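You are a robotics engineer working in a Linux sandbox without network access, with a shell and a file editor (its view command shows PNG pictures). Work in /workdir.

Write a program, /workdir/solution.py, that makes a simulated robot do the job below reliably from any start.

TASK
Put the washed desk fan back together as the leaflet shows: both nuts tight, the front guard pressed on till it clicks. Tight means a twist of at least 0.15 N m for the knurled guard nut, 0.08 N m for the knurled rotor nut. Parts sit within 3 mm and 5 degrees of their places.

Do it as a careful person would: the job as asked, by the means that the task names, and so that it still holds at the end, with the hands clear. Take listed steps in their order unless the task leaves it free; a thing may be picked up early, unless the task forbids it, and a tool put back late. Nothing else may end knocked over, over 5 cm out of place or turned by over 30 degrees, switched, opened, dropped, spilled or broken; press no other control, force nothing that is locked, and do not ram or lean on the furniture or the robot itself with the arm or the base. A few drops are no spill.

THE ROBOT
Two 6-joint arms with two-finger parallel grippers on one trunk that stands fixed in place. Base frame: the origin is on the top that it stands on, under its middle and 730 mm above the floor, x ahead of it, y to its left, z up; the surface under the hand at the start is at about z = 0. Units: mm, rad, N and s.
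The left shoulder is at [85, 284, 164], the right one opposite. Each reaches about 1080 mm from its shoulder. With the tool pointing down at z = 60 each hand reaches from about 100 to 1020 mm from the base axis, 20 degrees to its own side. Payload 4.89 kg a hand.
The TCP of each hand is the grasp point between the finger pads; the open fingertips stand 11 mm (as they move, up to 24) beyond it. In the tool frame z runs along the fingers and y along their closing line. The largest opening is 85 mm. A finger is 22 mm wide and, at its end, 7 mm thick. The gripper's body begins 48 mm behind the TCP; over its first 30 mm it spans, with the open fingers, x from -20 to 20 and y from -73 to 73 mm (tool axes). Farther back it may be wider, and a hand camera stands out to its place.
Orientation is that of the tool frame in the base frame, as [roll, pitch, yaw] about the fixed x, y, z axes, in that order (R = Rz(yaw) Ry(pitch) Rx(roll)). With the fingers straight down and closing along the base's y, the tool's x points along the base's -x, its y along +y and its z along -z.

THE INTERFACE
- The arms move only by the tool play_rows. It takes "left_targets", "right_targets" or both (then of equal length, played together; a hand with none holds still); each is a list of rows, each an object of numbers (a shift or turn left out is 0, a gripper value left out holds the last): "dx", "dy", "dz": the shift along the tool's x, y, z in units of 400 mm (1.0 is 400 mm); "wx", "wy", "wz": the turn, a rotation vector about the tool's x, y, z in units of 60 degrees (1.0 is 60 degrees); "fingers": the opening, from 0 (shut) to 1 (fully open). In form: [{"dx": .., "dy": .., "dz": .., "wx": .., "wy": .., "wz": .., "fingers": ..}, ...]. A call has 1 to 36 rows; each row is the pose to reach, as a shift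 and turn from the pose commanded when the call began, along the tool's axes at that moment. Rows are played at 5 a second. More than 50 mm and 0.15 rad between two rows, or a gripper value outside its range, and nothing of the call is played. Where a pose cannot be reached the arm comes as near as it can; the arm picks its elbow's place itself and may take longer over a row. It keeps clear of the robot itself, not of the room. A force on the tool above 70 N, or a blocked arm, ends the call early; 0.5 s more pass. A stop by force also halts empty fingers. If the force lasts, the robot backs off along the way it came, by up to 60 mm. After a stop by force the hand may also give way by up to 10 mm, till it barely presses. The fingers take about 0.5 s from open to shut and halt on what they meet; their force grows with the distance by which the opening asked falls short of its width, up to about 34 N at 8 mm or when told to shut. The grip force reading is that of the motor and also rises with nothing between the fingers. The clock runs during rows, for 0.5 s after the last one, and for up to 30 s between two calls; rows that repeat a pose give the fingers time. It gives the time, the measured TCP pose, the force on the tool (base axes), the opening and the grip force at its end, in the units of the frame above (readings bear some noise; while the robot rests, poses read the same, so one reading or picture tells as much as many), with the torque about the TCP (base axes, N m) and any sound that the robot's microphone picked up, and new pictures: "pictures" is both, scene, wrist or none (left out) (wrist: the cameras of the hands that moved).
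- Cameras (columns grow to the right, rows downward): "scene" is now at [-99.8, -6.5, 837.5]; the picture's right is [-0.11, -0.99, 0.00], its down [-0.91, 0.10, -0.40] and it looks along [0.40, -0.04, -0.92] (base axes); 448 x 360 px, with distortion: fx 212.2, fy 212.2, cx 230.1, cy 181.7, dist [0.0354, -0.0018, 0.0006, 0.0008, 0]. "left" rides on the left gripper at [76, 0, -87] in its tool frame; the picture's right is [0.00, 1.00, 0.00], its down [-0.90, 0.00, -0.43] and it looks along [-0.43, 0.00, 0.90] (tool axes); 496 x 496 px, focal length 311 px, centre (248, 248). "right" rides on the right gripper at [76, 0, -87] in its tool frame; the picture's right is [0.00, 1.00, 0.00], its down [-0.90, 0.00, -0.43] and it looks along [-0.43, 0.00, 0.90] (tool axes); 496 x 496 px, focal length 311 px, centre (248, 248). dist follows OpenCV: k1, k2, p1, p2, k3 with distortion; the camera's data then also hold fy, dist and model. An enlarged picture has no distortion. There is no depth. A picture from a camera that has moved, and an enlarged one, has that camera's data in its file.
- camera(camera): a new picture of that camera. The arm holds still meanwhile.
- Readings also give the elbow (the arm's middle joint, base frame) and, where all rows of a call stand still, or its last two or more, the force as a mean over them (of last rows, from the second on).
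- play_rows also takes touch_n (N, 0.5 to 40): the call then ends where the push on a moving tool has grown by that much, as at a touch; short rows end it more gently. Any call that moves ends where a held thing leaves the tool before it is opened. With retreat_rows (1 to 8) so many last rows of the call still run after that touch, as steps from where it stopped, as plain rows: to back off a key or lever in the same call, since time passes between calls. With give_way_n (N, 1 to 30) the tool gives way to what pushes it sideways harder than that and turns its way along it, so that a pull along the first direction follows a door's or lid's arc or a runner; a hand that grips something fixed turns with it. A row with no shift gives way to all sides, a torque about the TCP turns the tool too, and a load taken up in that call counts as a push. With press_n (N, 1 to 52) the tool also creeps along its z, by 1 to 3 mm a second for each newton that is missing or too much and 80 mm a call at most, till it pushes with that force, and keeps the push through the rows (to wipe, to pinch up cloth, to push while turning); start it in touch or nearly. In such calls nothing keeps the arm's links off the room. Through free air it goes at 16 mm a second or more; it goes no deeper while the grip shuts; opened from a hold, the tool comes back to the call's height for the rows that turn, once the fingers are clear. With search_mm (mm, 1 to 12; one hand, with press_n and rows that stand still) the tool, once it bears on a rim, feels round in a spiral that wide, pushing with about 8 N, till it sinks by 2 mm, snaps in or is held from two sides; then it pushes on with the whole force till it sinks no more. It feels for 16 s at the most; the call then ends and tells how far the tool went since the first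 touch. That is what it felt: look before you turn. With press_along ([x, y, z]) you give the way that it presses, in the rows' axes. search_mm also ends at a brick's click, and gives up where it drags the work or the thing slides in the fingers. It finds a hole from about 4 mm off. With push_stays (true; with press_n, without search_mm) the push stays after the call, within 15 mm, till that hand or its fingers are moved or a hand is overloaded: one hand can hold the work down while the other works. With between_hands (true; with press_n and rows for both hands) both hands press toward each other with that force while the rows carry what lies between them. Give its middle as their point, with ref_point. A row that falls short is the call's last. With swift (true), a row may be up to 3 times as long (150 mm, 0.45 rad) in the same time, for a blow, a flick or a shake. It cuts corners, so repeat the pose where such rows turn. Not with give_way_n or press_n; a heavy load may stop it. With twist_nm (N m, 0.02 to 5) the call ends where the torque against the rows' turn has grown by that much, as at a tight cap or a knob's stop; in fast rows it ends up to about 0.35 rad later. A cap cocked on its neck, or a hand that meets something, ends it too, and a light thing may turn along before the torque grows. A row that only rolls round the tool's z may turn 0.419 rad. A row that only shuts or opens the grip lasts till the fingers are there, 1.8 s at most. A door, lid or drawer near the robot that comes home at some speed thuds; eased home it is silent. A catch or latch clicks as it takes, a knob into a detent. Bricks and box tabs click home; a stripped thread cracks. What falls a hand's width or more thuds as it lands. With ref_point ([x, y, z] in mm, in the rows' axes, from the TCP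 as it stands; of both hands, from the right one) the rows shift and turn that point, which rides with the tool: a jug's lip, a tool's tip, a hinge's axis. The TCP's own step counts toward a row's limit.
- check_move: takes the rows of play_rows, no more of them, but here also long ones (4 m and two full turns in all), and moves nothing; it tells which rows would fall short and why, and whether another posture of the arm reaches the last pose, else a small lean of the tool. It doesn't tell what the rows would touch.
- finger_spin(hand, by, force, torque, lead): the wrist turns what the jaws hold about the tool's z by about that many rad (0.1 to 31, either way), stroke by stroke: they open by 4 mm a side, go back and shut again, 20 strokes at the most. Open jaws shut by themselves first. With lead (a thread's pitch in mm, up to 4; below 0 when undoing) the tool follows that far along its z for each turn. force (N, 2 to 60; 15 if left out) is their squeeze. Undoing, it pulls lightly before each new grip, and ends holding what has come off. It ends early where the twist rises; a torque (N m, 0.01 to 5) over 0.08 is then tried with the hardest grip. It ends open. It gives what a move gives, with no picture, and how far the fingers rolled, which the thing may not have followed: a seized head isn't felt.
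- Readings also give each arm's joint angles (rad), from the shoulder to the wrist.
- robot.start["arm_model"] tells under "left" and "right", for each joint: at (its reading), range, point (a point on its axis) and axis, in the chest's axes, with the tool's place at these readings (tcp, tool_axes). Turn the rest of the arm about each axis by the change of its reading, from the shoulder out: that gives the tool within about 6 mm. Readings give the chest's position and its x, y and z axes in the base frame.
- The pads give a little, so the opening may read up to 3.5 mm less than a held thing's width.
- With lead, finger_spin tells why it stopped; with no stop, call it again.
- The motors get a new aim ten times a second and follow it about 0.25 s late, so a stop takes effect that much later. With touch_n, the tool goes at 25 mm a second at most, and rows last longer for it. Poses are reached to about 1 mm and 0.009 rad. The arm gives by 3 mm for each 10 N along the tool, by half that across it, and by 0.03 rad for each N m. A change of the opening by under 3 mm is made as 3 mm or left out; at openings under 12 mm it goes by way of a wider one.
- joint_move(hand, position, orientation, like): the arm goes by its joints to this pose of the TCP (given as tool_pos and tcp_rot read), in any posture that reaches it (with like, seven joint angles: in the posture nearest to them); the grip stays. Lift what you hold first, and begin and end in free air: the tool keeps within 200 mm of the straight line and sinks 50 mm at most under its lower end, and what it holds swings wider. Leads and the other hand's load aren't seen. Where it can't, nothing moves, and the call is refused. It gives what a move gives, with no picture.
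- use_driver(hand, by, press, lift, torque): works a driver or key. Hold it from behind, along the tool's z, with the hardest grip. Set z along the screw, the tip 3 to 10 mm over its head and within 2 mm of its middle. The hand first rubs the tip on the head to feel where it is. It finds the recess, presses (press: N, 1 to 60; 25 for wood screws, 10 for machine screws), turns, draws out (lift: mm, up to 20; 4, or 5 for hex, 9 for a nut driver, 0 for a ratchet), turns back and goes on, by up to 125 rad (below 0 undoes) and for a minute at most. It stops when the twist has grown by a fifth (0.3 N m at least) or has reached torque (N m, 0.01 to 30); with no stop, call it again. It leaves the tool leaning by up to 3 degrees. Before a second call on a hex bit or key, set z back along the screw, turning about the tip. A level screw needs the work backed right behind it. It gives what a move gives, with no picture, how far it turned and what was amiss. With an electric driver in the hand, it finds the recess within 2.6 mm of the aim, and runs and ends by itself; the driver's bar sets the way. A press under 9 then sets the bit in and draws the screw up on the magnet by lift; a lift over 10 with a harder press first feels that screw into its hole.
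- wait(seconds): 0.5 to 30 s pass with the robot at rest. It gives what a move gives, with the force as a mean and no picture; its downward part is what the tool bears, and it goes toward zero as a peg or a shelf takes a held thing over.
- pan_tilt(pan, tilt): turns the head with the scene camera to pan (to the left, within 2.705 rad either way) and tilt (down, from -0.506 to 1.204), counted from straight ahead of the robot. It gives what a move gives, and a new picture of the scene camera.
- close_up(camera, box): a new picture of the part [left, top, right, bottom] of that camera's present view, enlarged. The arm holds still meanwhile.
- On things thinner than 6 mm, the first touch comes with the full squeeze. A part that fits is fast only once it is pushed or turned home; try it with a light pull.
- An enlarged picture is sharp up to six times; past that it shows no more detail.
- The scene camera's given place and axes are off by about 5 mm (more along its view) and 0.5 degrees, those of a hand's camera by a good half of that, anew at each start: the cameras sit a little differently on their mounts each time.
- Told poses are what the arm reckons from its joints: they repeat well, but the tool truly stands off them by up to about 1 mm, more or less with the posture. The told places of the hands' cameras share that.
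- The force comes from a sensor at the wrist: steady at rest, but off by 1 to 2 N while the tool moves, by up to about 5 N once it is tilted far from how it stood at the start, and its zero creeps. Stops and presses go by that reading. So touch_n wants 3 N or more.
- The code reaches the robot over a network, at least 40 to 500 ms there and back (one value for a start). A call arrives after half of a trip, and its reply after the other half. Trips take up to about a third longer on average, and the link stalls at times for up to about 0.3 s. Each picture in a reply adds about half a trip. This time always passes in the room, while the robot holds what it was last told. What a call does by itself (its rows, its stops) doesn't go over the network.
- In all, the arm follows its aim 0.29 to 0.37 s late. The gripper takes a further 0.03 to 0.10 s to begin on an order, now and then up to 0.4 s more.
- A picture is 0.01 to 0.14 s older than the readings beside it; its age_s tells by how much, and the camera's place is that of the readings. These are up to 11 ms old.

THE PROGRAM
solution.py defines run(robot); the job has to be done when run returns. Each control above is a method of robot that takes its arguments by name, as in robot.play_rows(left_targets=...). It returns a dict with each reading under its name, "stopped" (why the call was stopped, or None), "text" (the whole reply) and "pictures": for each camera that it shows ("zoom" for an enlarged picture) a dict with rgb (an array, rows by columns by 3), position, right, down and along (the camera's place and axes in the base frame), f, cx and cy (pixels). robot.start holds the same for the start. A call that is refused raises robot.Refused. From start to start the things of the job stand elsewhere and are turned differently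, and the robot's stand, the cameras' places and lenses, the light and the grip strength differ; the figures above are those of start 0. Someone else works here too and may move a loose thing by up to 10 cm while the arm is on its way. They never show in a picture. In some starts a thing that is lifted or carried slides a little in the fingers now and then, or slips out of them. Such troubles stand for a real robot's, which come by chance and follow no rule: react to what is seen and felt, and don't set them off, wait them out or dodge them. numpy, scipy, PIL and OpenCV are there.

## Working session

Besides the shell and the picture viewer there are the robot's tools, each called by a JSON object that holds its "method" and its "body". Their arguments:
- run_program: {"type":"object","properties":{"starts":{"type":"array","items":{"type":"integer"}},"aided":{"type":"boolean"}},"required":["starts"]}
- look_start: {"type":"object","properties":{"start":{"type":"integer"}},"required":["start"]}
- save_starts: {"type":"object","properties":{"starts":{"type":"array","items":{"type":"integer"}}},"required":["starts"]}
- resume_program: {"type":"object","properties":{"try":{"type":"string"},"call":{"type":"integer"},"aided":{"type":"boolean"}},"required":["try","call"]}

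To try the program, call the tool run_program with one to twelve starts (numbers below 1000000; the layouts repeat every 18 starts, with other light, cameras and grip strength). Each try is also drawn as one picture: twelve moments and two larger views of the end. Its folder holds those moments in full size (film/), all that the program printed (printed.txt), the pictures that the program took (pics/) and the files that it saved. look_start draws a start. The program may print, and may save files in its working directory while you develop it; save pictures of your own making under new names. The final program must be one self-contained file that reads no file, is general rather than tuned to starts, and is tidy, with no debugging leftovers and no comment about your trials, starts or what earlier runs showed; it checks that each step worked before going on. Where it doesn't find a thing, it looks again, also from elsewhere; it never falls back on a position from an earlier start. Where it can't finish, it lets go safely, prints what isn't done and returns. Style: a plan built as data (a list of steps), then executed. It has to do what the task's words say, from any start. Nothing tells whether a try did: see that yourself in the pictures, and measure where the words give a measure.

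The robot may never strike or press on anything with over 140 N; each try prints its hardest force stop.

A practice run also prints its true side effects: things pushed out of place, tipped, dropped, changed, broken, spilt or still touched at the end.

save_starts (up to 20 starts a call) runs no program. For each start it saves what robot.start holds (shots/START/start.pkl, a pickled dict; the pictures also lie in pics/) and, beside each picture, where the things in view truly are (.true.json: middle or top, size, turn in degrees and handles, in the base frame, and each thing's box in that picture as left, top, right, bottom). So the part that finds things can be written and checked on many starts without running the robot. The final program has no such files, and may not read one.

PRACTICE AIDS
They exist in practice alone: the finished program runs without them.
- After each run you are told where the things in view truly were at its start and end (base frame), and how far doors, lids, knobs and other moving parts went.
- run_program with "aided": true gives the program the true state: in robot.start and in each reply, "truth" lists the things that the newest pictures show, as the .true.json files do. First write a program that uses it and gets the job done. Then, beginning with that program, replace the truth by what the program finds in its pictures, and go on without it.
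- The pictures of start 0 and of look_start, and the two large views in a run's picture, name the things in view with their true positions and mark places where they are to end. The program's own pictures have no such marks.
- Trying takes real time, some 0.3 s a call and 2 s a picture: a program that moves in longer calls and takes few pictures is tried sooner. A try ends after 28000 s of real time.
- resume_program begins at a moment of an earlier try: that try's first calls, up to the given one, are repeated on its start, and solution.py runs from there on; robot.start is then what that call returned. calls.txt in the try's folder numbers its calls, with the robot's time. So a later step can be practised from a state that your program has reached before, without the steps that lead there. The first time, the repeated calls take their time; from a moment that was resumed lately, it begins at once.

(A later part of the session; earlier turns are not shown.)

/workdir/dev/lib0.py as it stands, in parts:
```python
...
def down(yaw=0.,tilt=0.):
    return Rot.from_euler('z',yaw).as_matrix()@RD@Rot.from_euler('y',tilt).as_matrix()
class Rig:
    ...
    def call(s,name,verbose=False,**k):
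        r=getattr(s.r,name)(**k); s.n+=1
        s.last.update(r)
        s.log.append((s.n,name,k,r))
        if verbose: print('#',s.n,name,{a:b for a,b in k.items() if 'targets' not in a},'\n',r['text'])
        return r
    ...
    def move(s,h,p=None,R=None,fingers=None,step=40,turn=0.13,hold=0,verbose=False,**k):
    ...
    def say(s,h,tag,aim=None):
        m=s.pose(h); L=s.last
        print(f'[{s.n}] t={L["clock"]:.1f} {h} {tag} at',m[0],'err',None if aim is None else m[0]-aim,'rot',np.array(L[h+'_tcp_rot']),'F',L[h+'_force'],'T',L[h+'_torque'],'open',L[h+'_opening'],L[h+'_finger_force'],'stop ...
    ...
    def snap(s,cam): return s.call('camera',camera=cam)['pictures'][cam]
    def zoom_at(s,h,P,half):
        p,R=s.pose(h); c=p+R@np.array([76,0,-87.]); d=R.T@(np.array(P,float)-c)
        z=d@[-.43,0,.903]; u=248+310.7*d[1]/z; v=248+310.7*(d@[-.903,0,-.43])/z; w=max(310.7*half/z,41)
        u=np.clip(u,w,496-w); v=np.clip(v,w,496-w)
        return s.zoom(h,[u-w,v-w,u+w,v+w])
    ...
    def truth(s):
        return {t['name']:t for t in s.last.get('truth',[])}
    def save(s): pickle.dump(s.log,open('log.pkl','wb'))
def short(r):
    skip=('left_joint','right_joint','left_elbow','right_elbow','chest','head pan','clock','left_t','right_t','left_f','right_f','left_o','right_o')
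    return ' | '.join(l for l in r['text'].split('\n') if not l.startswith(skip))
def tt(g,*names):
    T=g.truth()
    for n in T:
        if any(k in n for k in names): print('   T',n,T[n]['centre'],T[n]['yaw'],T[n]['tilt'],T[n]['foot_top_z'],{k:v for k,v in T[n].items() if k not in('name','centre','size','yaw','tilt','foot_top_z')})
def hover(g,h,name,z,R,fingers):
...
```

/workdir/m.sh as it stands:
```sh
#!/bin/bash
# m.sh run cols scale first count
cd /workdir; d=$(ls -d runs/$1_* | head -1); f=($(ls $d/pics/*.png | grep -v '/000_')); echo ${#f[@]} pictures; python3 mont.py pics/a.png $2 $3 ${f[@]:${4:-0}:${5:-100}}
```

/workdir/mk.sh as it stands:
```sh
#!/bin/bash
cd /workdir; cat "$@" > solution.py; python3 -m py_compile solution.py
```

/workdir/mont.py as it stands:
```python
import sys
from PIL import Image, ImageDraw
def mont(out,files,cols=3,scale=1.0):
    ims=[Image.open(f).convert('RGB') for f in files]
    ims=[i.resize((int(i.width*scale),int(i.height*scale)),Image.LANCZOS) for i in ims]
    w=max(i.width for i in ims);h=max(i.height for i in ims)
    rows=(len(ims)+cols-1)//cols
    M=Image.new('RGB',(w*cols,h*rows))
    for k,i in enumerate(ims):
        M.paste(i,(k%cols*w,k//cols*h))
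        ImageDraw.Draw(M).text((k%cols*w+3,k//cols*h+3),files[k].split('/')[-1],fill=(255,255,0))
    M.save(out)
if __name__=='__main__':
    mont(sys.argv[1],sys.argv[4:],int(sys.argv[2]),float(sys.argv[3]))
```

View /workdir/pics/a.png

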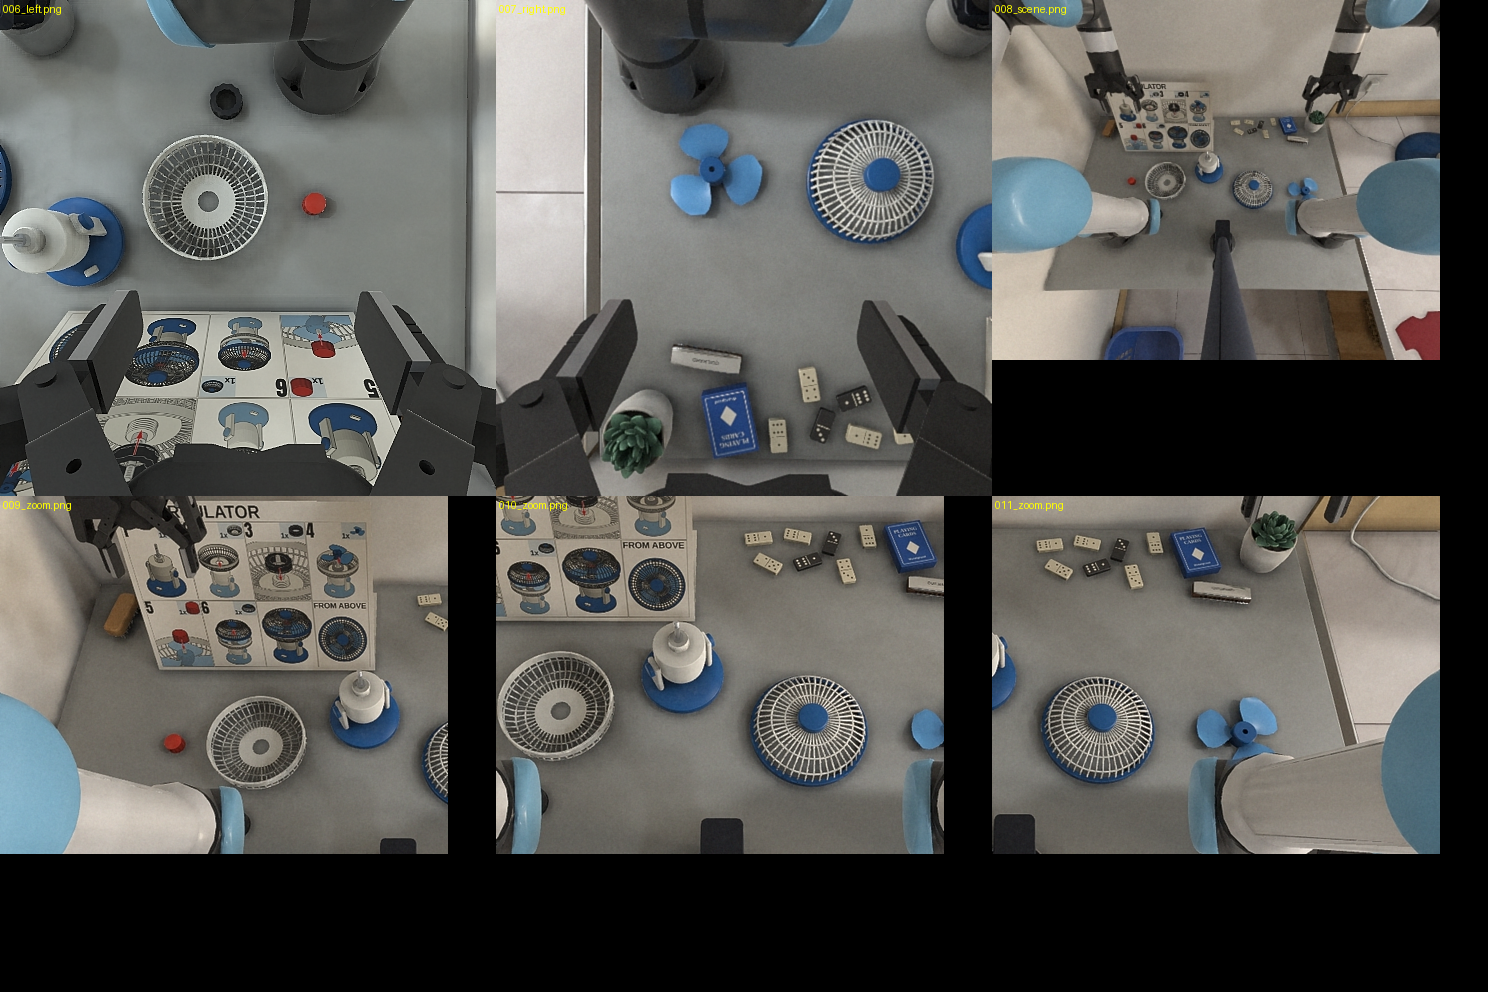

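View /workdir/pics/b.png

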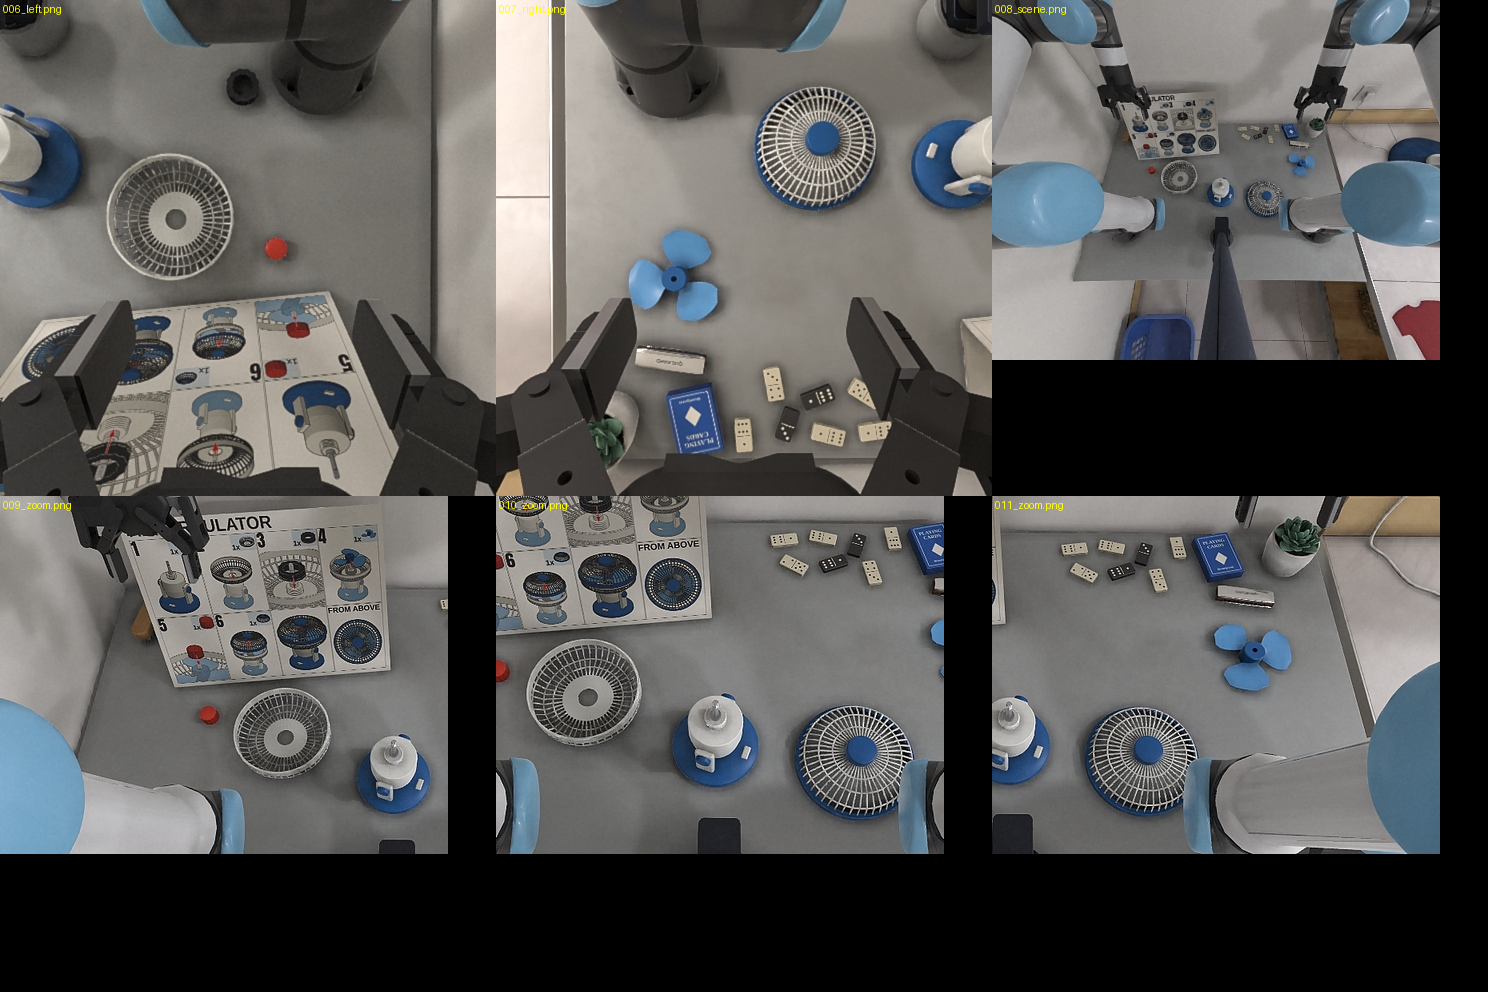

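```bash
cd /workdir; cat > /tmp/a.py <<'E'
import pickle,numpy as np,cv2,glob
for d in sorted(glob.glob('runs/01[56]_*'))[:8]:
    L=pickle.load(open(d+'/log.pkl','rb'))
    r=[x for x in L if x[1]=='camera' and x[2]['camera']=='right'][0][3]
    c=r['pictures']['right']; T={t['name']:t for t in r['truth']}
    if 'fan rotor' not in T: continue
    t=T['fan rotor']; P=np.array(t['centre'][:2]+[26.]); 
    def pr(P):
        d=P-c['position']; z=d@c['along']; return c['cx']+c['f']*(d@c['right'])/z,c['cy']+c['f']*(d@c['down'])/z
    u,v=pr(P); g=c['rgb'].astype(float).sum(2); g=cv2.GaussianBlur(g,(0,0),1.5)
    s=g[int(v)-14:int(v)+15,int(u)-14:int(u)+15]; j,i=np.unravel_index(s.argmin(),s.shape); u2,v2=int(u)-14+i+.5,int(v)-14+j+.5
    ray=np.array(c['along'])+np.array(c['right'])*(u2-c['cx'])/c['f']+np.array(c['down'])*(v2-c['cy'])/c['f']
    Q=c['position']+ray*(24-c['position'][2])/ray[2]; o=(Q-P)[:2]; a=np.radians(t['yaw'])
    print(d,t['yaw'],o.round(1),np.round([o@[np.cos(a),np.sin(a)],o@[-np.sin(a),np.cos(a)]],1))
E
python3 /tmp/a.py; cat dev/e8.py; tail -5 runs/009_start5/calls.txt; sed -n 80,86p runs/009_start5/calls.txt | cut -c1-200
```

```text
runs/015_start18 -164.0 [4.6 3.8] [-5.5 -2.4]
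runs/015_start19 -94.0 [2.4 6. ] [-6.1  1.9]
runs/015_start20 -24.0 [14.1 14.1] [ 7.1 18.6]
runs/015_start21 -101.0 [-1.1  4.7] [-4.4 -2. ]
runs/015_start22 -41.0 [18.8 10.3] [ 7.5 20.1]
runs/015_start23 -72.0 [-2.2  2.1] [-2.7 -1.4]
runs/015_start24 89.0 [ -0.6 -11.8] [-11.8   0.4]
runs/015_start25 -30.0 [11.4 11.7] [ 4.  15.8]
def run(robot):
    g=Rig(robot)
    try:
        for h,s in (('left',1),('right',-1)):
            p=g.cmd[h][0]; g.move(h,[p[0],p[1],400]); g.move(h,[370,s*300,380],down(0,-0.44),pictures='wrist')
        g.call('pan_tilt',pan=0,tilt=1.15)
        for pan,tilt in ((0,0.3),(1.3,0.5),(-1.3,0.5),(2.6,0.6),(-2.6,0.6)):
            g.call('pan_tilt',pan=pan,tilt=tilt)
        g.call('pan_tilt',pan=0,tilt=1.15)
        g.move('right',[380,-150,380],down(np.radians(-25),-1.3),pictures='wrist')
        g.move('right',[370,-300,380],down(0,-0.44))
    finally: g.save()
79 306.9 s camera
80 319.9 s finger_spin
81 320.0 s camera
82 332.9 s finger_spin
83 333.1 s camera
80 319.9 s finger_spin
81 320.0 s camera
82 332.9 s finger_spin
83 333.1 s camera
```

```bash
cd /workdir; cat > dev/vis0.py <<'E'
def project(c,P):
    d=np.asarray(P,float)-c['position']; z=np.maximum(d@np.asarray(c['along']),1e-3)
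    return c['cx']+c['f']*(d@np.asarray(c['right']))/z, c['cy']+c['f']*(d@np.asarray(c['down']))/z
def ortho(c,P,half,res):
    a=np.arange(-half,half+res/2,res); X,Y=np.meshgrid(a,a)
    u,v=project(c,np.stack([P[0]+X,P[1]+Y,np.full(X.shape,P[2])],-1))
    return cv2.remap(c['rgb'].astype(np.float32),(u-.5).astype(np.float32),(v-.5).astype(np.float32),cv2.INTER_LINEAR,borderMode=cv2.BORDER_REPLICATE)
def ring_map(im,r,res):
    im=cv2.GaussianBlur(im,(0,0),1.2)
    gx=cv2.Sobel(im,-1,1,0)/8; gy=cv2.Sobel(im,-1,0,1)/8
    a=(gx*gx-gy*gy).sum(2); b=2*(gx*gy).sum(2); n=(gx*gx+gy*gy).sum(2)+2.
    k=int(r/res)+4; X,Y=np.meshgrid(np.arange(-k,k+1),np.arange(-k,k+1)); w=np.exp(-(np.hypot(X,Y)-r/res)**2/2); w/=w.sum(); t=2*np.arctan2(Y,X)
    return cv2.filter2D(a/n,-1,w*np.cos(t))+cv2.filter2D(b/n,-1,w*np.sin(t))
def find_rings(c,P,rings,search,res=0.3):
    half=search+max(r for r,z in rings)+3; half=np.ceil(half/res)*res; S=0
    for r,z in rings: S=S+ring_map(ortho(c,[P[0],P[1],z],half,res),r,res)
    m=int((half-search)/res); S=S[m:-m,m:-m]; j,i=np.unravel_index(S.argmax(),S.shape)
    return np.array([P[0]-half+(i+m)*res,P[1]-half+(j+m)*res,0]),S.max()/len(rings)
E
cat > dev/e10.py <<'E'
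def run(robot):
    g=Rig(robot)
    try:
        p=g.cmd['left'][0]; g.move('left',[p[0],p[1],300],fingers=85); g.move('left',[360,310,350],down(0,0.0))
        h='right'; R=down(0,0.44)
        g.snap('scene'); P=np.array(g.truth()['fan rotor']['centre'])*[1,1,0]
        R=down(0); 
        P=hover(g,h,'fan rotor',60,R,52)
        for k in range(2):
            c=g.zoom_at(h,P+[0,0,26],45); P,s=find_rings(c,P,[(18,26),(4.8,26)],16); print('hub',P,s)
            g.move(h,P+[0,0,60],R,hold=1)
        g.move(h,P+[0,0,41],R,hold=1,touch_n=4)
        g.move(h,fingers=0,hold=2); 
        g.zoom_at(h,g.cmd[h][0]+[0,0,-15],45)
        g.move(h,P+[0,0,120],R,hold=1,pictures='both'); tt(g,'rotor')
        g.zoom_at(h,g.cmd[h][0]+[0,0,-15],30)
        g.move(h,P+[0,0,250],R); g.snap('scene'); S=np.array(g.truth()['desk fan stand']['centre'])*[1,1,0]
        g.move(h,S+[0,0,250],R,hold=2)
        g.move(h,S+[0,0,212],R,hold=2,pictures='both'); tt(g,'rotor','stand')
        g.zoom_at(h,g.cmd[h][0]+[0,0,-15],30)
        g.move(h,S+[0,0,160],R,touch_n=4,pictures='both'); tt(g,'rotor','stand')
        g.zoom_at(h,g.cmd[h][0]+[0,0,-15],30)
    finally: g.save()
E
./mk.sh dev/lib0.py dev/vis0.py dev/e10.py
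```

```text
(no output)
```

{"method": "resume_program", "body": {"try": "009_start5", "call": 83, "aided": true}}

```text
start 5: the program ran to its end; ended at 361 s after 24 calls; force stops 0; side effects: df motor is still touched; picture: runs/017_start5/film.png
truly, at the start (base frame, mm): desk fan stand middle [470.0, -84.0, 83.0], turned -178.0 degrees; white back guard middle [318.0, 296.0, 20.0], turned -79.0 degrees; fan rotor middle [396.0, -298.0, 13.0], turned -72.0 degrees; knurled guard nut middle [297.0, 460.0, 7.0], turned -88.0 degrees; knurled rotor nut middle [390.0, 430.0, 10.0], turned 9.0 degrees; blue front guard middle [234.0, -63.0, 30.0], turned -72.0 degrees; leaflet middle [543.0, 344.0, 133.0], turned -88.0 degrees; domino middle [595.0, -30.0, 4.0], turned -122.0 degrees; domino middle [650.0, -15.0, 4.0], turned -82.0 degrees; domino middle [580.0, -165.0, 4.0], turned 10.0 degrees; domino middle [600.0, -100.0, 4.0], turned -69.0 degrees; harmonica middle [540.0, -315.0, 11.0], turned -98.0 degrees; domino middle [640.0, -145.0, 4.0], turned -20.0 degrees; pack of cards middle [630.0, -280.0, 10.0], turned -78.0 degrees; domino middle [655.0, -210.0, 4.0], turned 5.0 degrees; domino middle [655.0, -85.0, 4.0], turned -104.0 degrees
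truly, at the end (base frame, mm): desk fan stand middle [466.0, -80.0, 82.0], turned 172.0 degrees; white back guard middle [465.0, -81.0, 125.0], turned -91.0 degrees; fan rotor middle [456.0, -116.0, 141.0], turned -96.0 degrees; knurled guard nut middle [466.0, -80.0, 114.0], turned -93.0 degrees; knurled rotor nut middle [390.0, 430.0, 10.0], turned 9.0 degrees; blue front guard middle [234.0, -63.0, 30.0], turned -72.0 degrees; domino middle [600.0, -100.0, 4.0], turned -69.0 degrees; domino middle [595.0, -30.0, 4.0], turned -122.0 degrees; domino middle [580.0, -165.0, 4.0], turned 10.0 degrees; domino middle [640.0, -145.0, 4.0], turned -20.0 degrees; domino middle [655.0, -85.0, 4.0], turned -104.0 degrees; domino middle [650.0, -15.0, 4.0], turned -82.0 degrees; domino middle [655.0, -210.0, 4.0], turned 5.0 degrees; harmonica middle [540.0, -315.0, 11.0], turned -98.0 degrees; pack of cards middle [630.0, -280.0, 10.0], turned -78.0 degrees; leaflet middle [543.0, 344.0, 133.0], turned -88.0 degrees
None
  hover fan rotor [ 323. -248.    0.]
[7] t=343.2 right move at [ 322.5 -247.9   60.4] err [-0.5  0.1  0.4] rot [3.14 0.   3.14] F [0.5, -0.7, -0.4] T [0.12, 0.06, 0.01] open 52.0 0.1 stopped None
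hub [ 321.5 -241.4    0. ] 0.74078846
[10] t=345.1 right move at [ 321.1 -241.6   60.2] err [-0.4 -0.2  0.2] rot [3.14 0.   3.14] F [-0.3, -0.9, -0.8] T [0.15, -0.05, 0.01] open 52.0 0.1 stopped None
hub [ 321.5 -241.7    0. ] 0.76164544
[12] t=346.6 right move at [ 321.1 -241.7   60.2] err [-0.4 -0.   0.2] rot [3.14 0.   3.14] F [-0.1, -0.7, -1.0] T [0.11, -0.03, 0.01] open 52.0 0.1 stopped None
[13] t=348.4 right move at [ 321.  -241.6   41. ] err [-0.5  0.1  0. ] rot [3.14 0.   3.14] F [0.6, -0.6, -0.2] T [0.09, 0.08, 0.02] open 52.0 0.0 stopped None
[14] t=350.3 right move at [ 321.  -241.5   41.1] err [-0.5  0.2  0.1] rot [3.14 0.   3.14] F [0.9, -0.9, -0.1] T [0.12, 0.12, 0.02] open 35.6 35.8 stopped None
[16] t=352.1 right move at [ 320.8 -241.6  119.8] err [-0.7  0.1 -0.2] rot [ 3.14 -0.    3.14] F [0.0, -0.6, -0.8] T [0.1, 0.0, 0.0] open 35.2 35.6 stopped None
   T fan rotor [322.0, -248.0, 92.0] -72.0 0 [79.0, 105.0] {}
   T knurled rotor nut [390.0, 430.0, 10.0] 9.0 0 [0.0, 20.0] {}
[18] t=354.2 right move at [ 321.3 -241.5  250.1] err [-0.2  0.2  0.1] rot [3.14 0.   3.14] F [-0.1, -0.5, -0.5] T [0.07, -0.02, -0.01] open 35.2 36.0 stopped None
[20] t=356.4 right move at [465.5 -80.1 249.3] err [-0.5 -0.1 -0.7] rot [-3.14 -0.   -3.14] F [-0.4, -0.9, -1.0] T [0.14, -0.09, 0.0] open 0.0 28.2 stopped stopped in row 8 (right hand): the held thing left the tool; the commanded pose is now the measured one
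[21] t=357.9 right move at [465.7 -79.9 212.2] err [-0.3  0.1  0.2] rot [-3.14 -0.   -3.14] F [0.1, -1.0, -0.5] T [0.16, 0.0, 0.01] open 0.0 28.3 stopped None
   T desk fan stand [466.0, -80.0, 83.0] 172.0 0 [0.0, 165.0] {}
   T fan rotor [456.0, -116.0, 141.0] -96.0 18 [100.0, 181.0] {}
   T knurled rotor nut [390.0, 430.0, 10.0] 9.0 0 [0.0, 20.0] {}
[23] t=360.5 right move at [465.9 -79.7 189. ] err [-0.1  0.3 29. ] rot [-3.14 -0.   -3.14] F [0.2, -1.2, 0.7] T [0.16, 0.02, 0.03] open 0.0 28.2 stopped stopped in row 2 (right hand): the force on the tool changed by as much as was asked; the commanded pose now lies on the row's line, as far along as the tool got
   T desk fan stand [466.0, -80.0, 82.0] 172.0 0 [0.0, 165.0] {}
   T fan rotor [456.0, -116.0, 141.0] -96.0 18 [100.0, 181.0] {}
   T knurled rotor nut [390.0, 430.0, 10.0] 9.0 0 [0.0, 20.0] {}
```

```bash
cd /workdir; ./m.sh 017 4 0.8; cat runs/017_start5/calls.txt | tail -26
```

```text
18 pictures
82 332.9 s finger_spin
83 333.1 s camera
84 335.1 s play_rows
85 338.1 s play_rows
86 338.3 s camera
87 338.6 s camera
88 341.3 s play_rows
89 341.5 s camera
90 343.2 s play_rows
91 343.4 s camera
92 343.7 s close_up
93 345.1 s play_rows
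94 345.3 s close_up
95 346.6 s play_rows
96 348.4 s play_rows
97 350.3 s play_rows
98 350.5 s close_up
99 352.1 s play_rows
100 352.4 s close_up
101 354.2 s play_rows
102 354.4 s camera
103 356.4 s play_rows
104 357.9 s play_rows
105 358.3 s close_up
106 360.5 s play_rows
107 360.8 s close_up
```

View /workdir/pics/a.png

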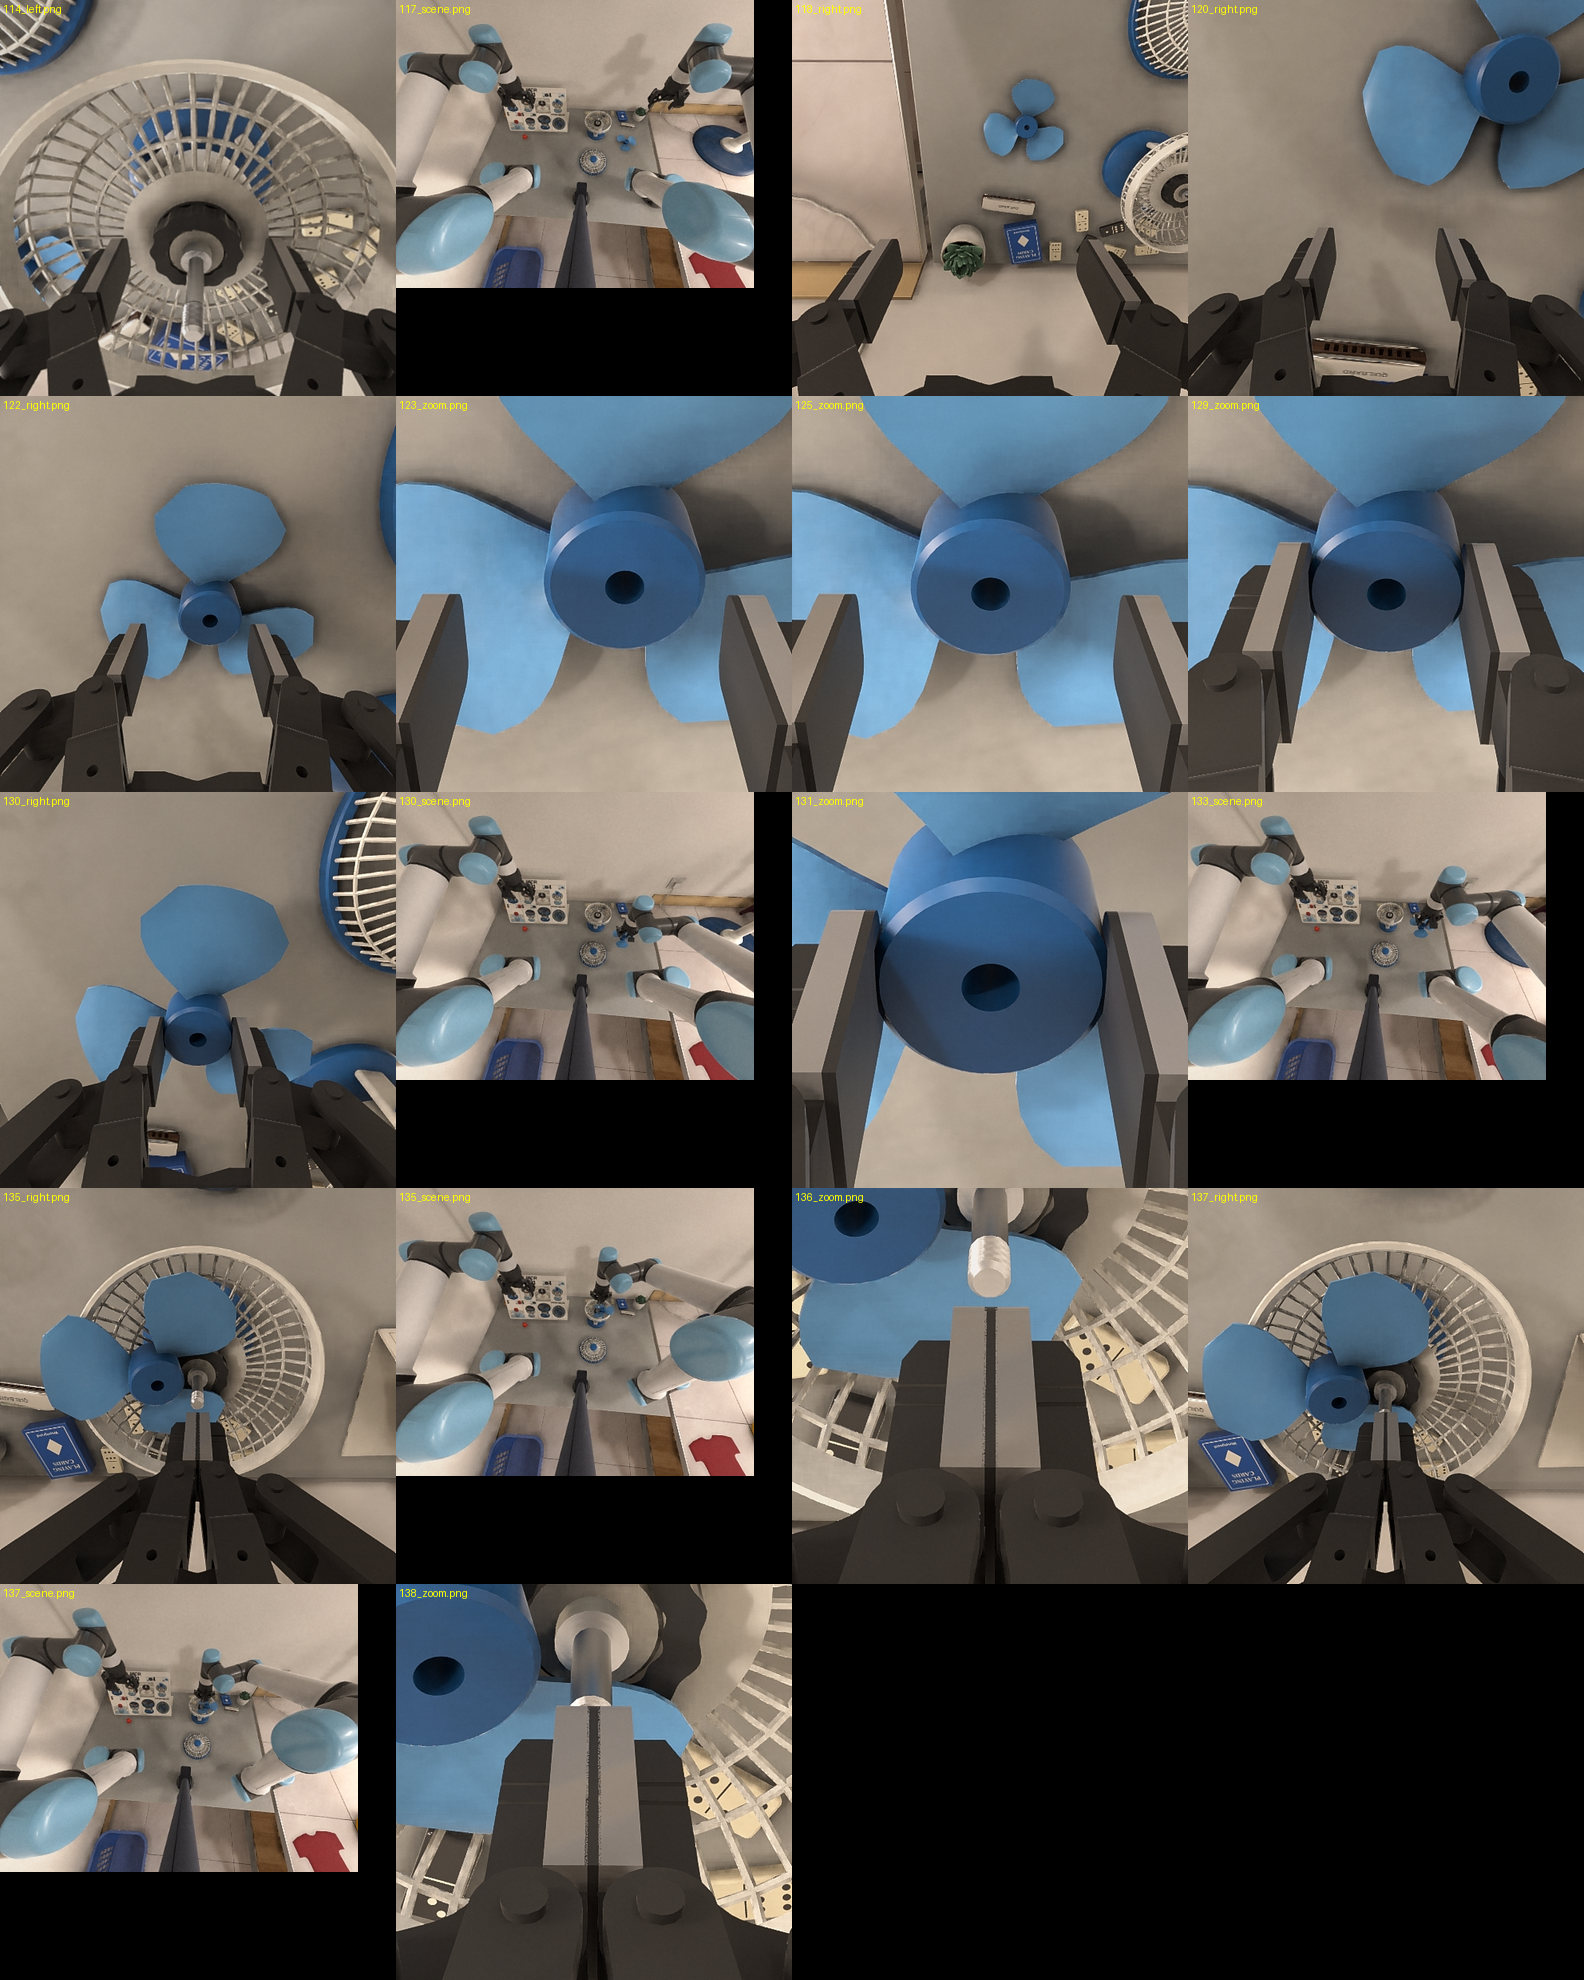

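```bash
cd /workdir; cat > dev/e11.py <<'E'
def run(robot):
    g=Rig(robot)
    try:
        h='right'; S=np.array([466,-80,0.])
        g.move(h,S+[0,0,250],fingers=85)
        for yaw in (-1.8,-0.6,0.6,1.8):
            g.move(h,S+[0,0,235],down(yaw),hold=1,turn=0.14,pictures='wrist'); g.zoom_at(h,[460,-105,140],55)
        print(g.truth()['fan rotor'])
        g.move(h,S+[0,0,235],down(0),hold=1)
    finally: g.save()
E
./mk.sh dev/lib0.py dev/vis0.py dev/e11.py
```

```text
(no output)
```

{"method": "resume_program", "body": {"try": "017_start5", "call": 107, "aided": true}}

```text
start 5: the program ran to its end; ended at 381 s after 10 calls; force stops 0; side effects: none; picture: runs/018_start5/film.png
truly, at the start (base frame, mm): desk fan stand middle [470.0, -84.0, 83.0], turned -178.0 degrees; white back guard middle [318.0, 296.0, 20.0], turned -79.0 degrees; fan rotor middle [396.0, -298.0, 13.0], turned -72.0 degrees; knurled guard nut middle [297.0, 460.0, 7.0], turned -88.0 degrees; knurled rotor nut middle [390.0, 430.0, 10.0], turned 9.0 degrees; blue front guard middle [234.0, -63.0, 30.0], turned -72.0 degrees; leaflet middle [543.0, 344.0, 133.0], turned -88.0 degrees; domino middle [595.0, -30.0, 4.0], turned -122.0 degrees; domino middle [650.0, -15.0, 4.0], turned -82.0 degrees; domino middle [580.0, -165.0, 4.0], turned 10.0 degrees; domino middle [600.0, -100.0, 4.0], turned -69.0 degrees; harmonica middle [540.0, -315.0, 11.0], turned -98.0 degrees; domino middle [640.0, -145.0, 4.0], turned -20.0 degrees; pack of cards middle [630.0, -280.0, 10.0], turned -78.0 degrees; domino middle [655.0, -210.0, 4.0], turned 5.0 degrees; domino middle [655.0, -85.0, 4.0], turned -104.0 degrees
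truly, at the end (base frame, mm): desk fan stand middle [466.0, -80.0, 83.0], turned 172.0 degrees; white back guard middle [465.0, -81.0, 125.0], turned -91.0 degrees; fan rotor middle [469.0, -86.0, 140.0], turned -68.0 degrees; knurled guard nut middle [466.0, -80.0, 114.0], turned -93.0 degrees; knurled rotor nut middle [390.0, 430.0, 10.0], turned 9.0 degrees; blue front guard middle [234.0, -63.0, 30.0], turned -72.0 degrees; domino middle [600.0, -100.0, 4.0], turned -69.0 degrees; domino middle [595.0, -30.0, 4.0], turned -122.0 degrees; domino middle [580.0, -165.0, 4.0], turned 10.0 degrees; domino middle [640.0, -145.0, 4.0], turned -20.0 degrees; domino middle [655.0, -85.0, 4.0], turned -104.0 degrees; domino middle [650.0, -15.0, 4.0], turned -82.0 degrees; leaflet middle [543.0, 344.0, 133.0], turned -88.0 degrees; domino middle [655.0, -210.0, 4.0], turned 5.0 degrees; harmonica middle [540.0, -315.0, 11.0], turned -98.0 degrees; pack of cards middle [630.0, -280.0, 10.0], turned -78.0 degrees
[1] t=363.6 right move at [465.8 -79.9 249.6] err [-0.2  0.1 -0.4] rot [3.14 0.   3.14] F [0.4, -0.8, -1.0] T [0.13, 0.05, -0.01] open 85.2 0.1 stopped None
[2] t=367.3 right move at [465.8 -80.2 234.7] err [-0.2 -0.2 -0.3] rot [-3.14  0.    1.34] F [0.4, -1.0, -0.7] T [0.17, 0.05, 0.01] open 85.2 0.1 stopped None
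[4] t=370.5 right move at [465.7 -80.1 234.6] err [-0.3 -0.1 -0.4] rot [3.14 0.   2.54] F [0.2, -1.0, 0.2] T [0.16, 0.01, 0.01] open 85.2 0.0 stopped None
[6] t=373.7 right move at [465.6 -80.1 235.1] err [-0.4 -0.1  0.1] rot [ 3.14  0.   -2.55] F [0.2, -0.4, -0.1] T [0.05, 0.02, 0.01] open 85.2 0.1 stopped None
[8] t=376.9 right move at [465.5 -80.  234.8] err [-0.5  0.  -0.2] rot [-3.14 -0.   -1.34] F [0.7, -0.8, -1.0] T [0.11, 0.1, 0.02] open 85.2 0.1 stopped None
{'name': 'fan rotor', 'centre': [469.0, -86.0, 140.0], 'size': [126.0, 137.0, 26.0], 'yaw': -68.0, 'tilt': 0, 'foot_top_z': [127.0, 153.0]}
[10] t=381.1 right move at [465.5 -79.9 234.5] err [-0.5  0.1 -0.5] rot [-3.14 -0.    3.14] F [0.0, -0.8, -0.5] T [0.11, 0.01, 0.0] open 85.2 0.0 stopped None
```

```bash
cd /workdir; python3 mont.py pics/a.png 4 0.8 $(ls runs/018_start5/pics/*.png | tail -8)
```

```text
(no output)
```

View /workdir/pics/a.png

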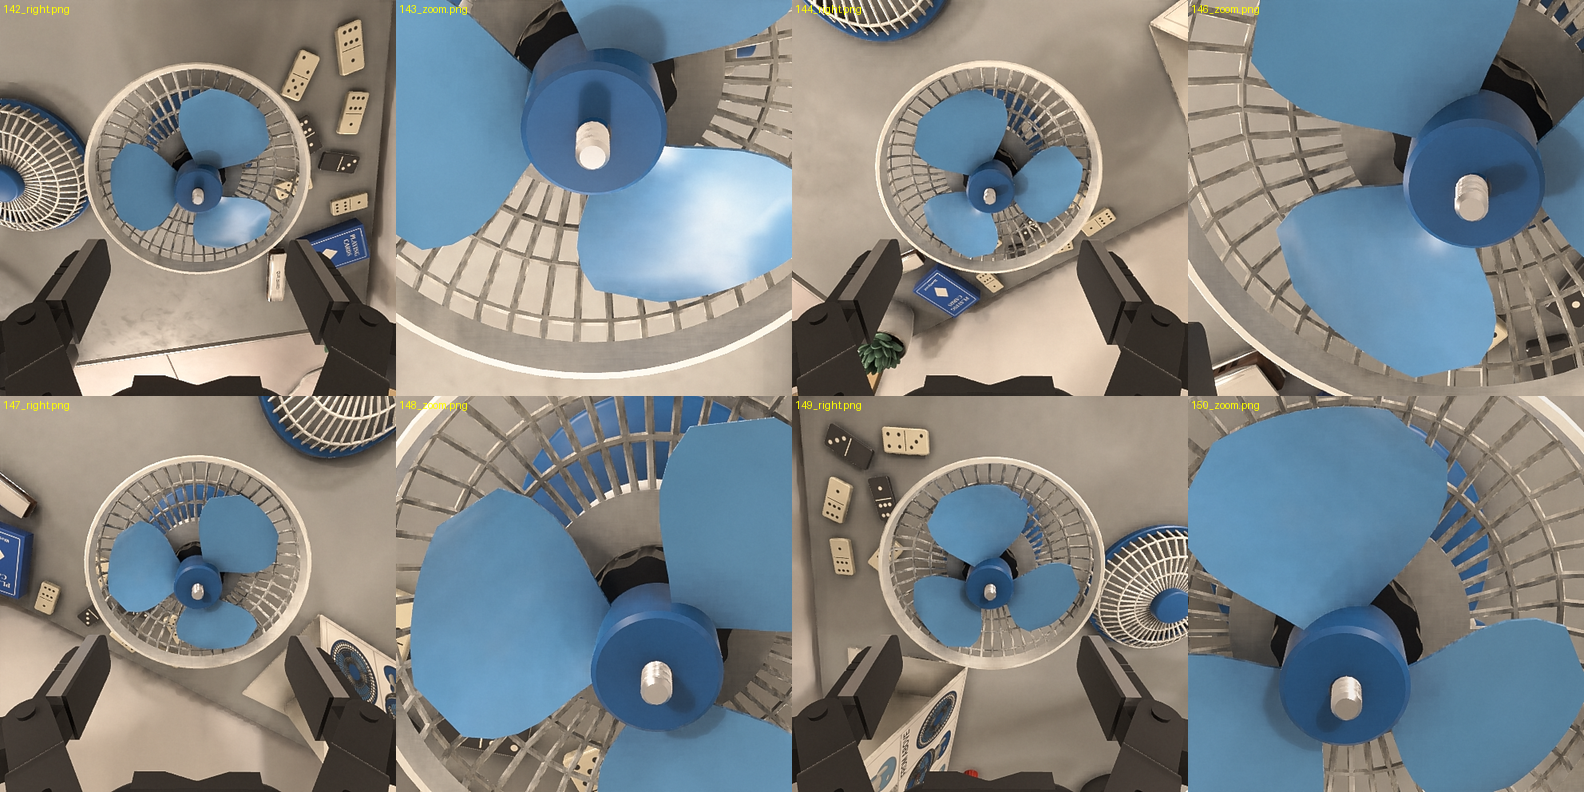

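```bash
cd /workdir; cat > dev/e12.py <<'E'
def run(robot):
    g=Rig(robot)
    try:
        h='right'; S=np.array([466,-80,0.])
        g.move(h,S+[0,0,280],fingers=85); g.move(h,[360,-310,300])
        h='left'; R=down(0.0)
        g.move(h,[330,330,300],R); P=np.array([390,430,0.]); g.move(h,[330,430,150],R,fingers=50)
        P=hover(g,h,'knurled rotor nut',60,R,50)
        c=g.zoom_at(h,P+[0,0,20],30); print(find_rings(c,P,[(15,20)],8))
        g.move(h,P+[0,0,28],R,hold=1); g.move(h,fingers=0,hold=2); g.zoom_at(h,P+[0,0,20],30)
        g.move(h,[330,400,60],R); g.move(h,[330,300,230],R); g.move(h,[380,0,230],R); g.move(h,S+[0,0,205],R,hold=2,pictures='wrist'); tt(g,'rotor','stand')
        g.zoom_at(h,S+[0,0,170],35)
        g.move(h,S+[0,0,180],R,touch_n=4); g.zoom_at(h,S+[0,0,165],35); tt(g,'rotor','stand')
        for k in range(2):
            r=g.call('finger_spin',hand=h,by=6.3,force=15,torque=0.12,lead=1.25); print(short(r)); g.say(h,'spin'); g.snap(h); tt(g,'rotor','stand')
    finally: g.save()
E
./mk.sh dev/lib0.py dev/vis0.py dev/e12.py
```

```text
(no output)
```

{"method": "resume_program", "body": {"try": "017_start5", "call": 107, "aided": true}}

```text
start 5: the program ran to its end; ended at 435 s after 22 calls; force stops 0; side effects: none; picture: runs/019_start5/film.png
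truly, at the start (base frame, mm): desk fan stand middle [470.0, -84.0, 83.0], turned -178.0 degrees; white back guard middle [318.0, 296.0, 20.0], turned -79.0 degrees; fan rotor middle [396.0, -298.0, 13.0], turned -72.0 degrees; knurled guard nut middle [297.0, 460.0, 7.0], turned -88.0 degrees; knurled rotor nut middle [390.0, 430.0, 10.0], turned 9.0 degrees; blue front guard middle [234.0, -63.0, 30.0], turned -72.0 degrees; leaflet middle [543.0, 344.0, 133.0], turned -88.0 degrees; domino middle [595.0, -30.0, 4.0], turned -122.0 degrees; domino middle [650.0, -15.0, 4.0], turned -82.0 degrees; domino middle [580.0, -165.0, 4.0], turned 10.0 degrees; domino middle [600.0, -100.0, 4.0], turned -69.0 degrees; harmonica middle [540.0, -315.0, 11.0], turned -98.0 degrees; domino middle [640.0, -145.0, 4.0], turned -20.0 degrees; pack of cards middle [630.0, -280.0, 10.0], turned -78.0 degrees; domino middle [655.0, -210.0, 4.0], turned 5.0 degrees; domino middle [655.0, -85.0, 4.0], turned -104.0 degrees
truly, at the end (base frame, mm): desk fan stand middle [466.0, -80.0, 83.0], turned 172.0 degrees; white back guard middle [465.0, -80.0, 125.0], turned -91.0 degrees; fan rotor middle [469.0, -86.0, 140.0], turned -68.0 degrees; knurled guard nut middle [466.0, -80.0, 114.0], turned -93.0 degrees; knurled rotor nut middle [466.0, -80.0, 169.0], turned 14.0 degrees; blue front guard middle [234.0, -63.0, 30.0], turned -72.0 degrees; domino middle [600.0, -100.0, 4.0], turned -69.0 degrees; domino middle [595.0, -30.0, 4.0], turned -122.0 degrees; domino middle [580.0, -165.0, 4.0], turned 10.0 degrees; domino middle [640.0, -145.0, 4.0], turned -20.0 degrees; domino middle [655.0, -85.0, 4.0], turned -104.0 degrees; domino middle [650.0, -15.0, 4.0], turned -82.0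 degrees; domino middle [655.0, -210.0, 4.0], turned 5.0 degrees; harmonica middle [540.0, -315.0, 11.0], turned -98.0 degrees; pack of cards middle [630.0, -280.0, 10.0], turned -78.0 degrees; succulent middle [625.0, -400.0, 53.0], turned -90.0 degrees
0.2, 0.4, -0.3] T [-0.04, 0.03, 0.02] open 50.4 0.0 stopped None
[10] t=374.5 left move at [389.6 430.   27.5] err [-0.4  0.  -0.5] rot [-3.14 -0.   -3.14] F [0.1, 0.4, 0.0] T [-0.04, 0.03, 0.02] open 31.6 35.6 stopped None
[12] t=376.1 left move at [330.2 399.3  59.5] err [ 0.2 -0.7 -0.5] rot [-3.14  0.   -3.14] F [0.4, 0.8, -0.6] T [-0.11, 0.05, -0.05] open 31.6 36.3 stopped None
[13] t=377.9 left move at [329.8 300.1 229.7] err [-0.2  0.1 -0.3] rot [-3.14 -0.   -3.14] F [0.0, 0.6, -0.8] T [-0.12, 0.01, -0.01] open 31.6 35.9 stopped None
[14] t=380.4 left move at [380.   -0.4 229.7] err [ 0.  -0.4 -0.3] rot [-3.14 -0.   -3.14] F [0.1, 0.8, -0.5] T [-0.13, 0.04, -0.01] open 31.6 35.8 stopped None
[15] t=382.4 left move at [466.2 -79.9 205.1] err [0.2 0.1 0.1] rot [-3.14 -0.   -3.14] F [-0.1, 0.8, -0.8] T [-0.14, 0.01, -0.01] open 31.6 36.0 stopped None
   T desk fan stand [466.0, -80.0, 83.0] 172.0 0 [0.0, 165.0] {}
   T fan rotor [469.0, -86.0, 140.0] -68.0 0 [127.0, 153.0] {}
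   T knurled rotor nut [467.0, -80.0, 188.0] 21.0 0 [178.0, 198.0] {}
[17] t=384.5 left move at [466.1 -80.2 190.8] err [ 0.1 -0.2 10.8] rot [-3.14 -0.    3.14] F [-0.2, 0.0, 0.0] T [-0.09, 0.01, 0.02] open 31.6 35.9 stopped stopped in row 1 (left hand): the force on the tool changed by as much as was asked; the commanded pose now lies on the row's line, as far along as the tool got
   T desk fan stand [466.0, -80.0, 83.0] 172.0 0 [0.0, 165.0] {}
   T fan rotor [469.0, -86.0, 140.0] -68.0 0 [127.0, 153.0] {}
   T knurled rotor nut [467.0, -80.0, 174.0] 20.0 2 [163.0, 185.0] {}
left_mean force: [0.31, 0.25, -0.32] | right_mean force: [-0.12, -0.46, -0.39] | fingers rolled: 6.301 | strokes: 3
[19] t=404.8 left spin at [466.  -80.8 190. ] err None rot [-3.14  0.01 -0.02] F [0.2, 0.3, -0.3] T [-0.04, 0.06, 0.0] open 47.2 0.0 stopped None
   T desk fan stand [466.0, -80.0, 83.0] 172.0 0 [0.0, 165.0] {}
   T fan rotor [469.0, -86.0, 140.0] -68.0 0 [127.0, 153.0] {}
   T knurled rotor nut [466.0, -80.0, 170.0] 15.0 0 [160.0, 180.0] {}
left_mean force: [0.15, 0.44, -0.87] | right_mean force: [-0.17, -0.51, -0.43] | fingers rolled: 6.301 | strokes: 3
[21] t=434.5 left spin at [465.3 -80.5 188.9] err None rot [-3.13 -0.   -0.03] F [0.1, 0.5, -0.9] T [-0.06, 0.01, -0.02] open 47.2 0.0 stopped None
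   T desk fan stand [466.0, -80.0, 83.0] 172.0 0 [0.0, 165.0] {}
   T fan rotor [469.0, -86.0, 140.0] -68.0 0 [127.0, 153.0] {}
   T knurled rotor nut [466.0, -80.0, 169.0] 14.0 0 [159.0, 179.0] {}
```

```bash
cd /workdir; tail -2 runs/019_start5/calls.txt; cat > dev/e13.py <<'E'
def run(robot):
    g=Rig(robot)
    try:
        h='left'
        for k in range(6):
            r=g.call('finger_spin',hand=h,by=9,force=15,torque=0.12,lead=1.25); print(short(r)); g.say(h,'spin'); g.snap(h); tt(g,'rotor','stand')
            if r['stopped']: break
        g.zoom_at(h,[466,-80,165],35)
    finally: g.save()
E
./mk.sh dev/lib0.py dev/vis0.py dev/e13.py
```

```text
128 434.5 s finger_spin
129 434.7 s camera
```

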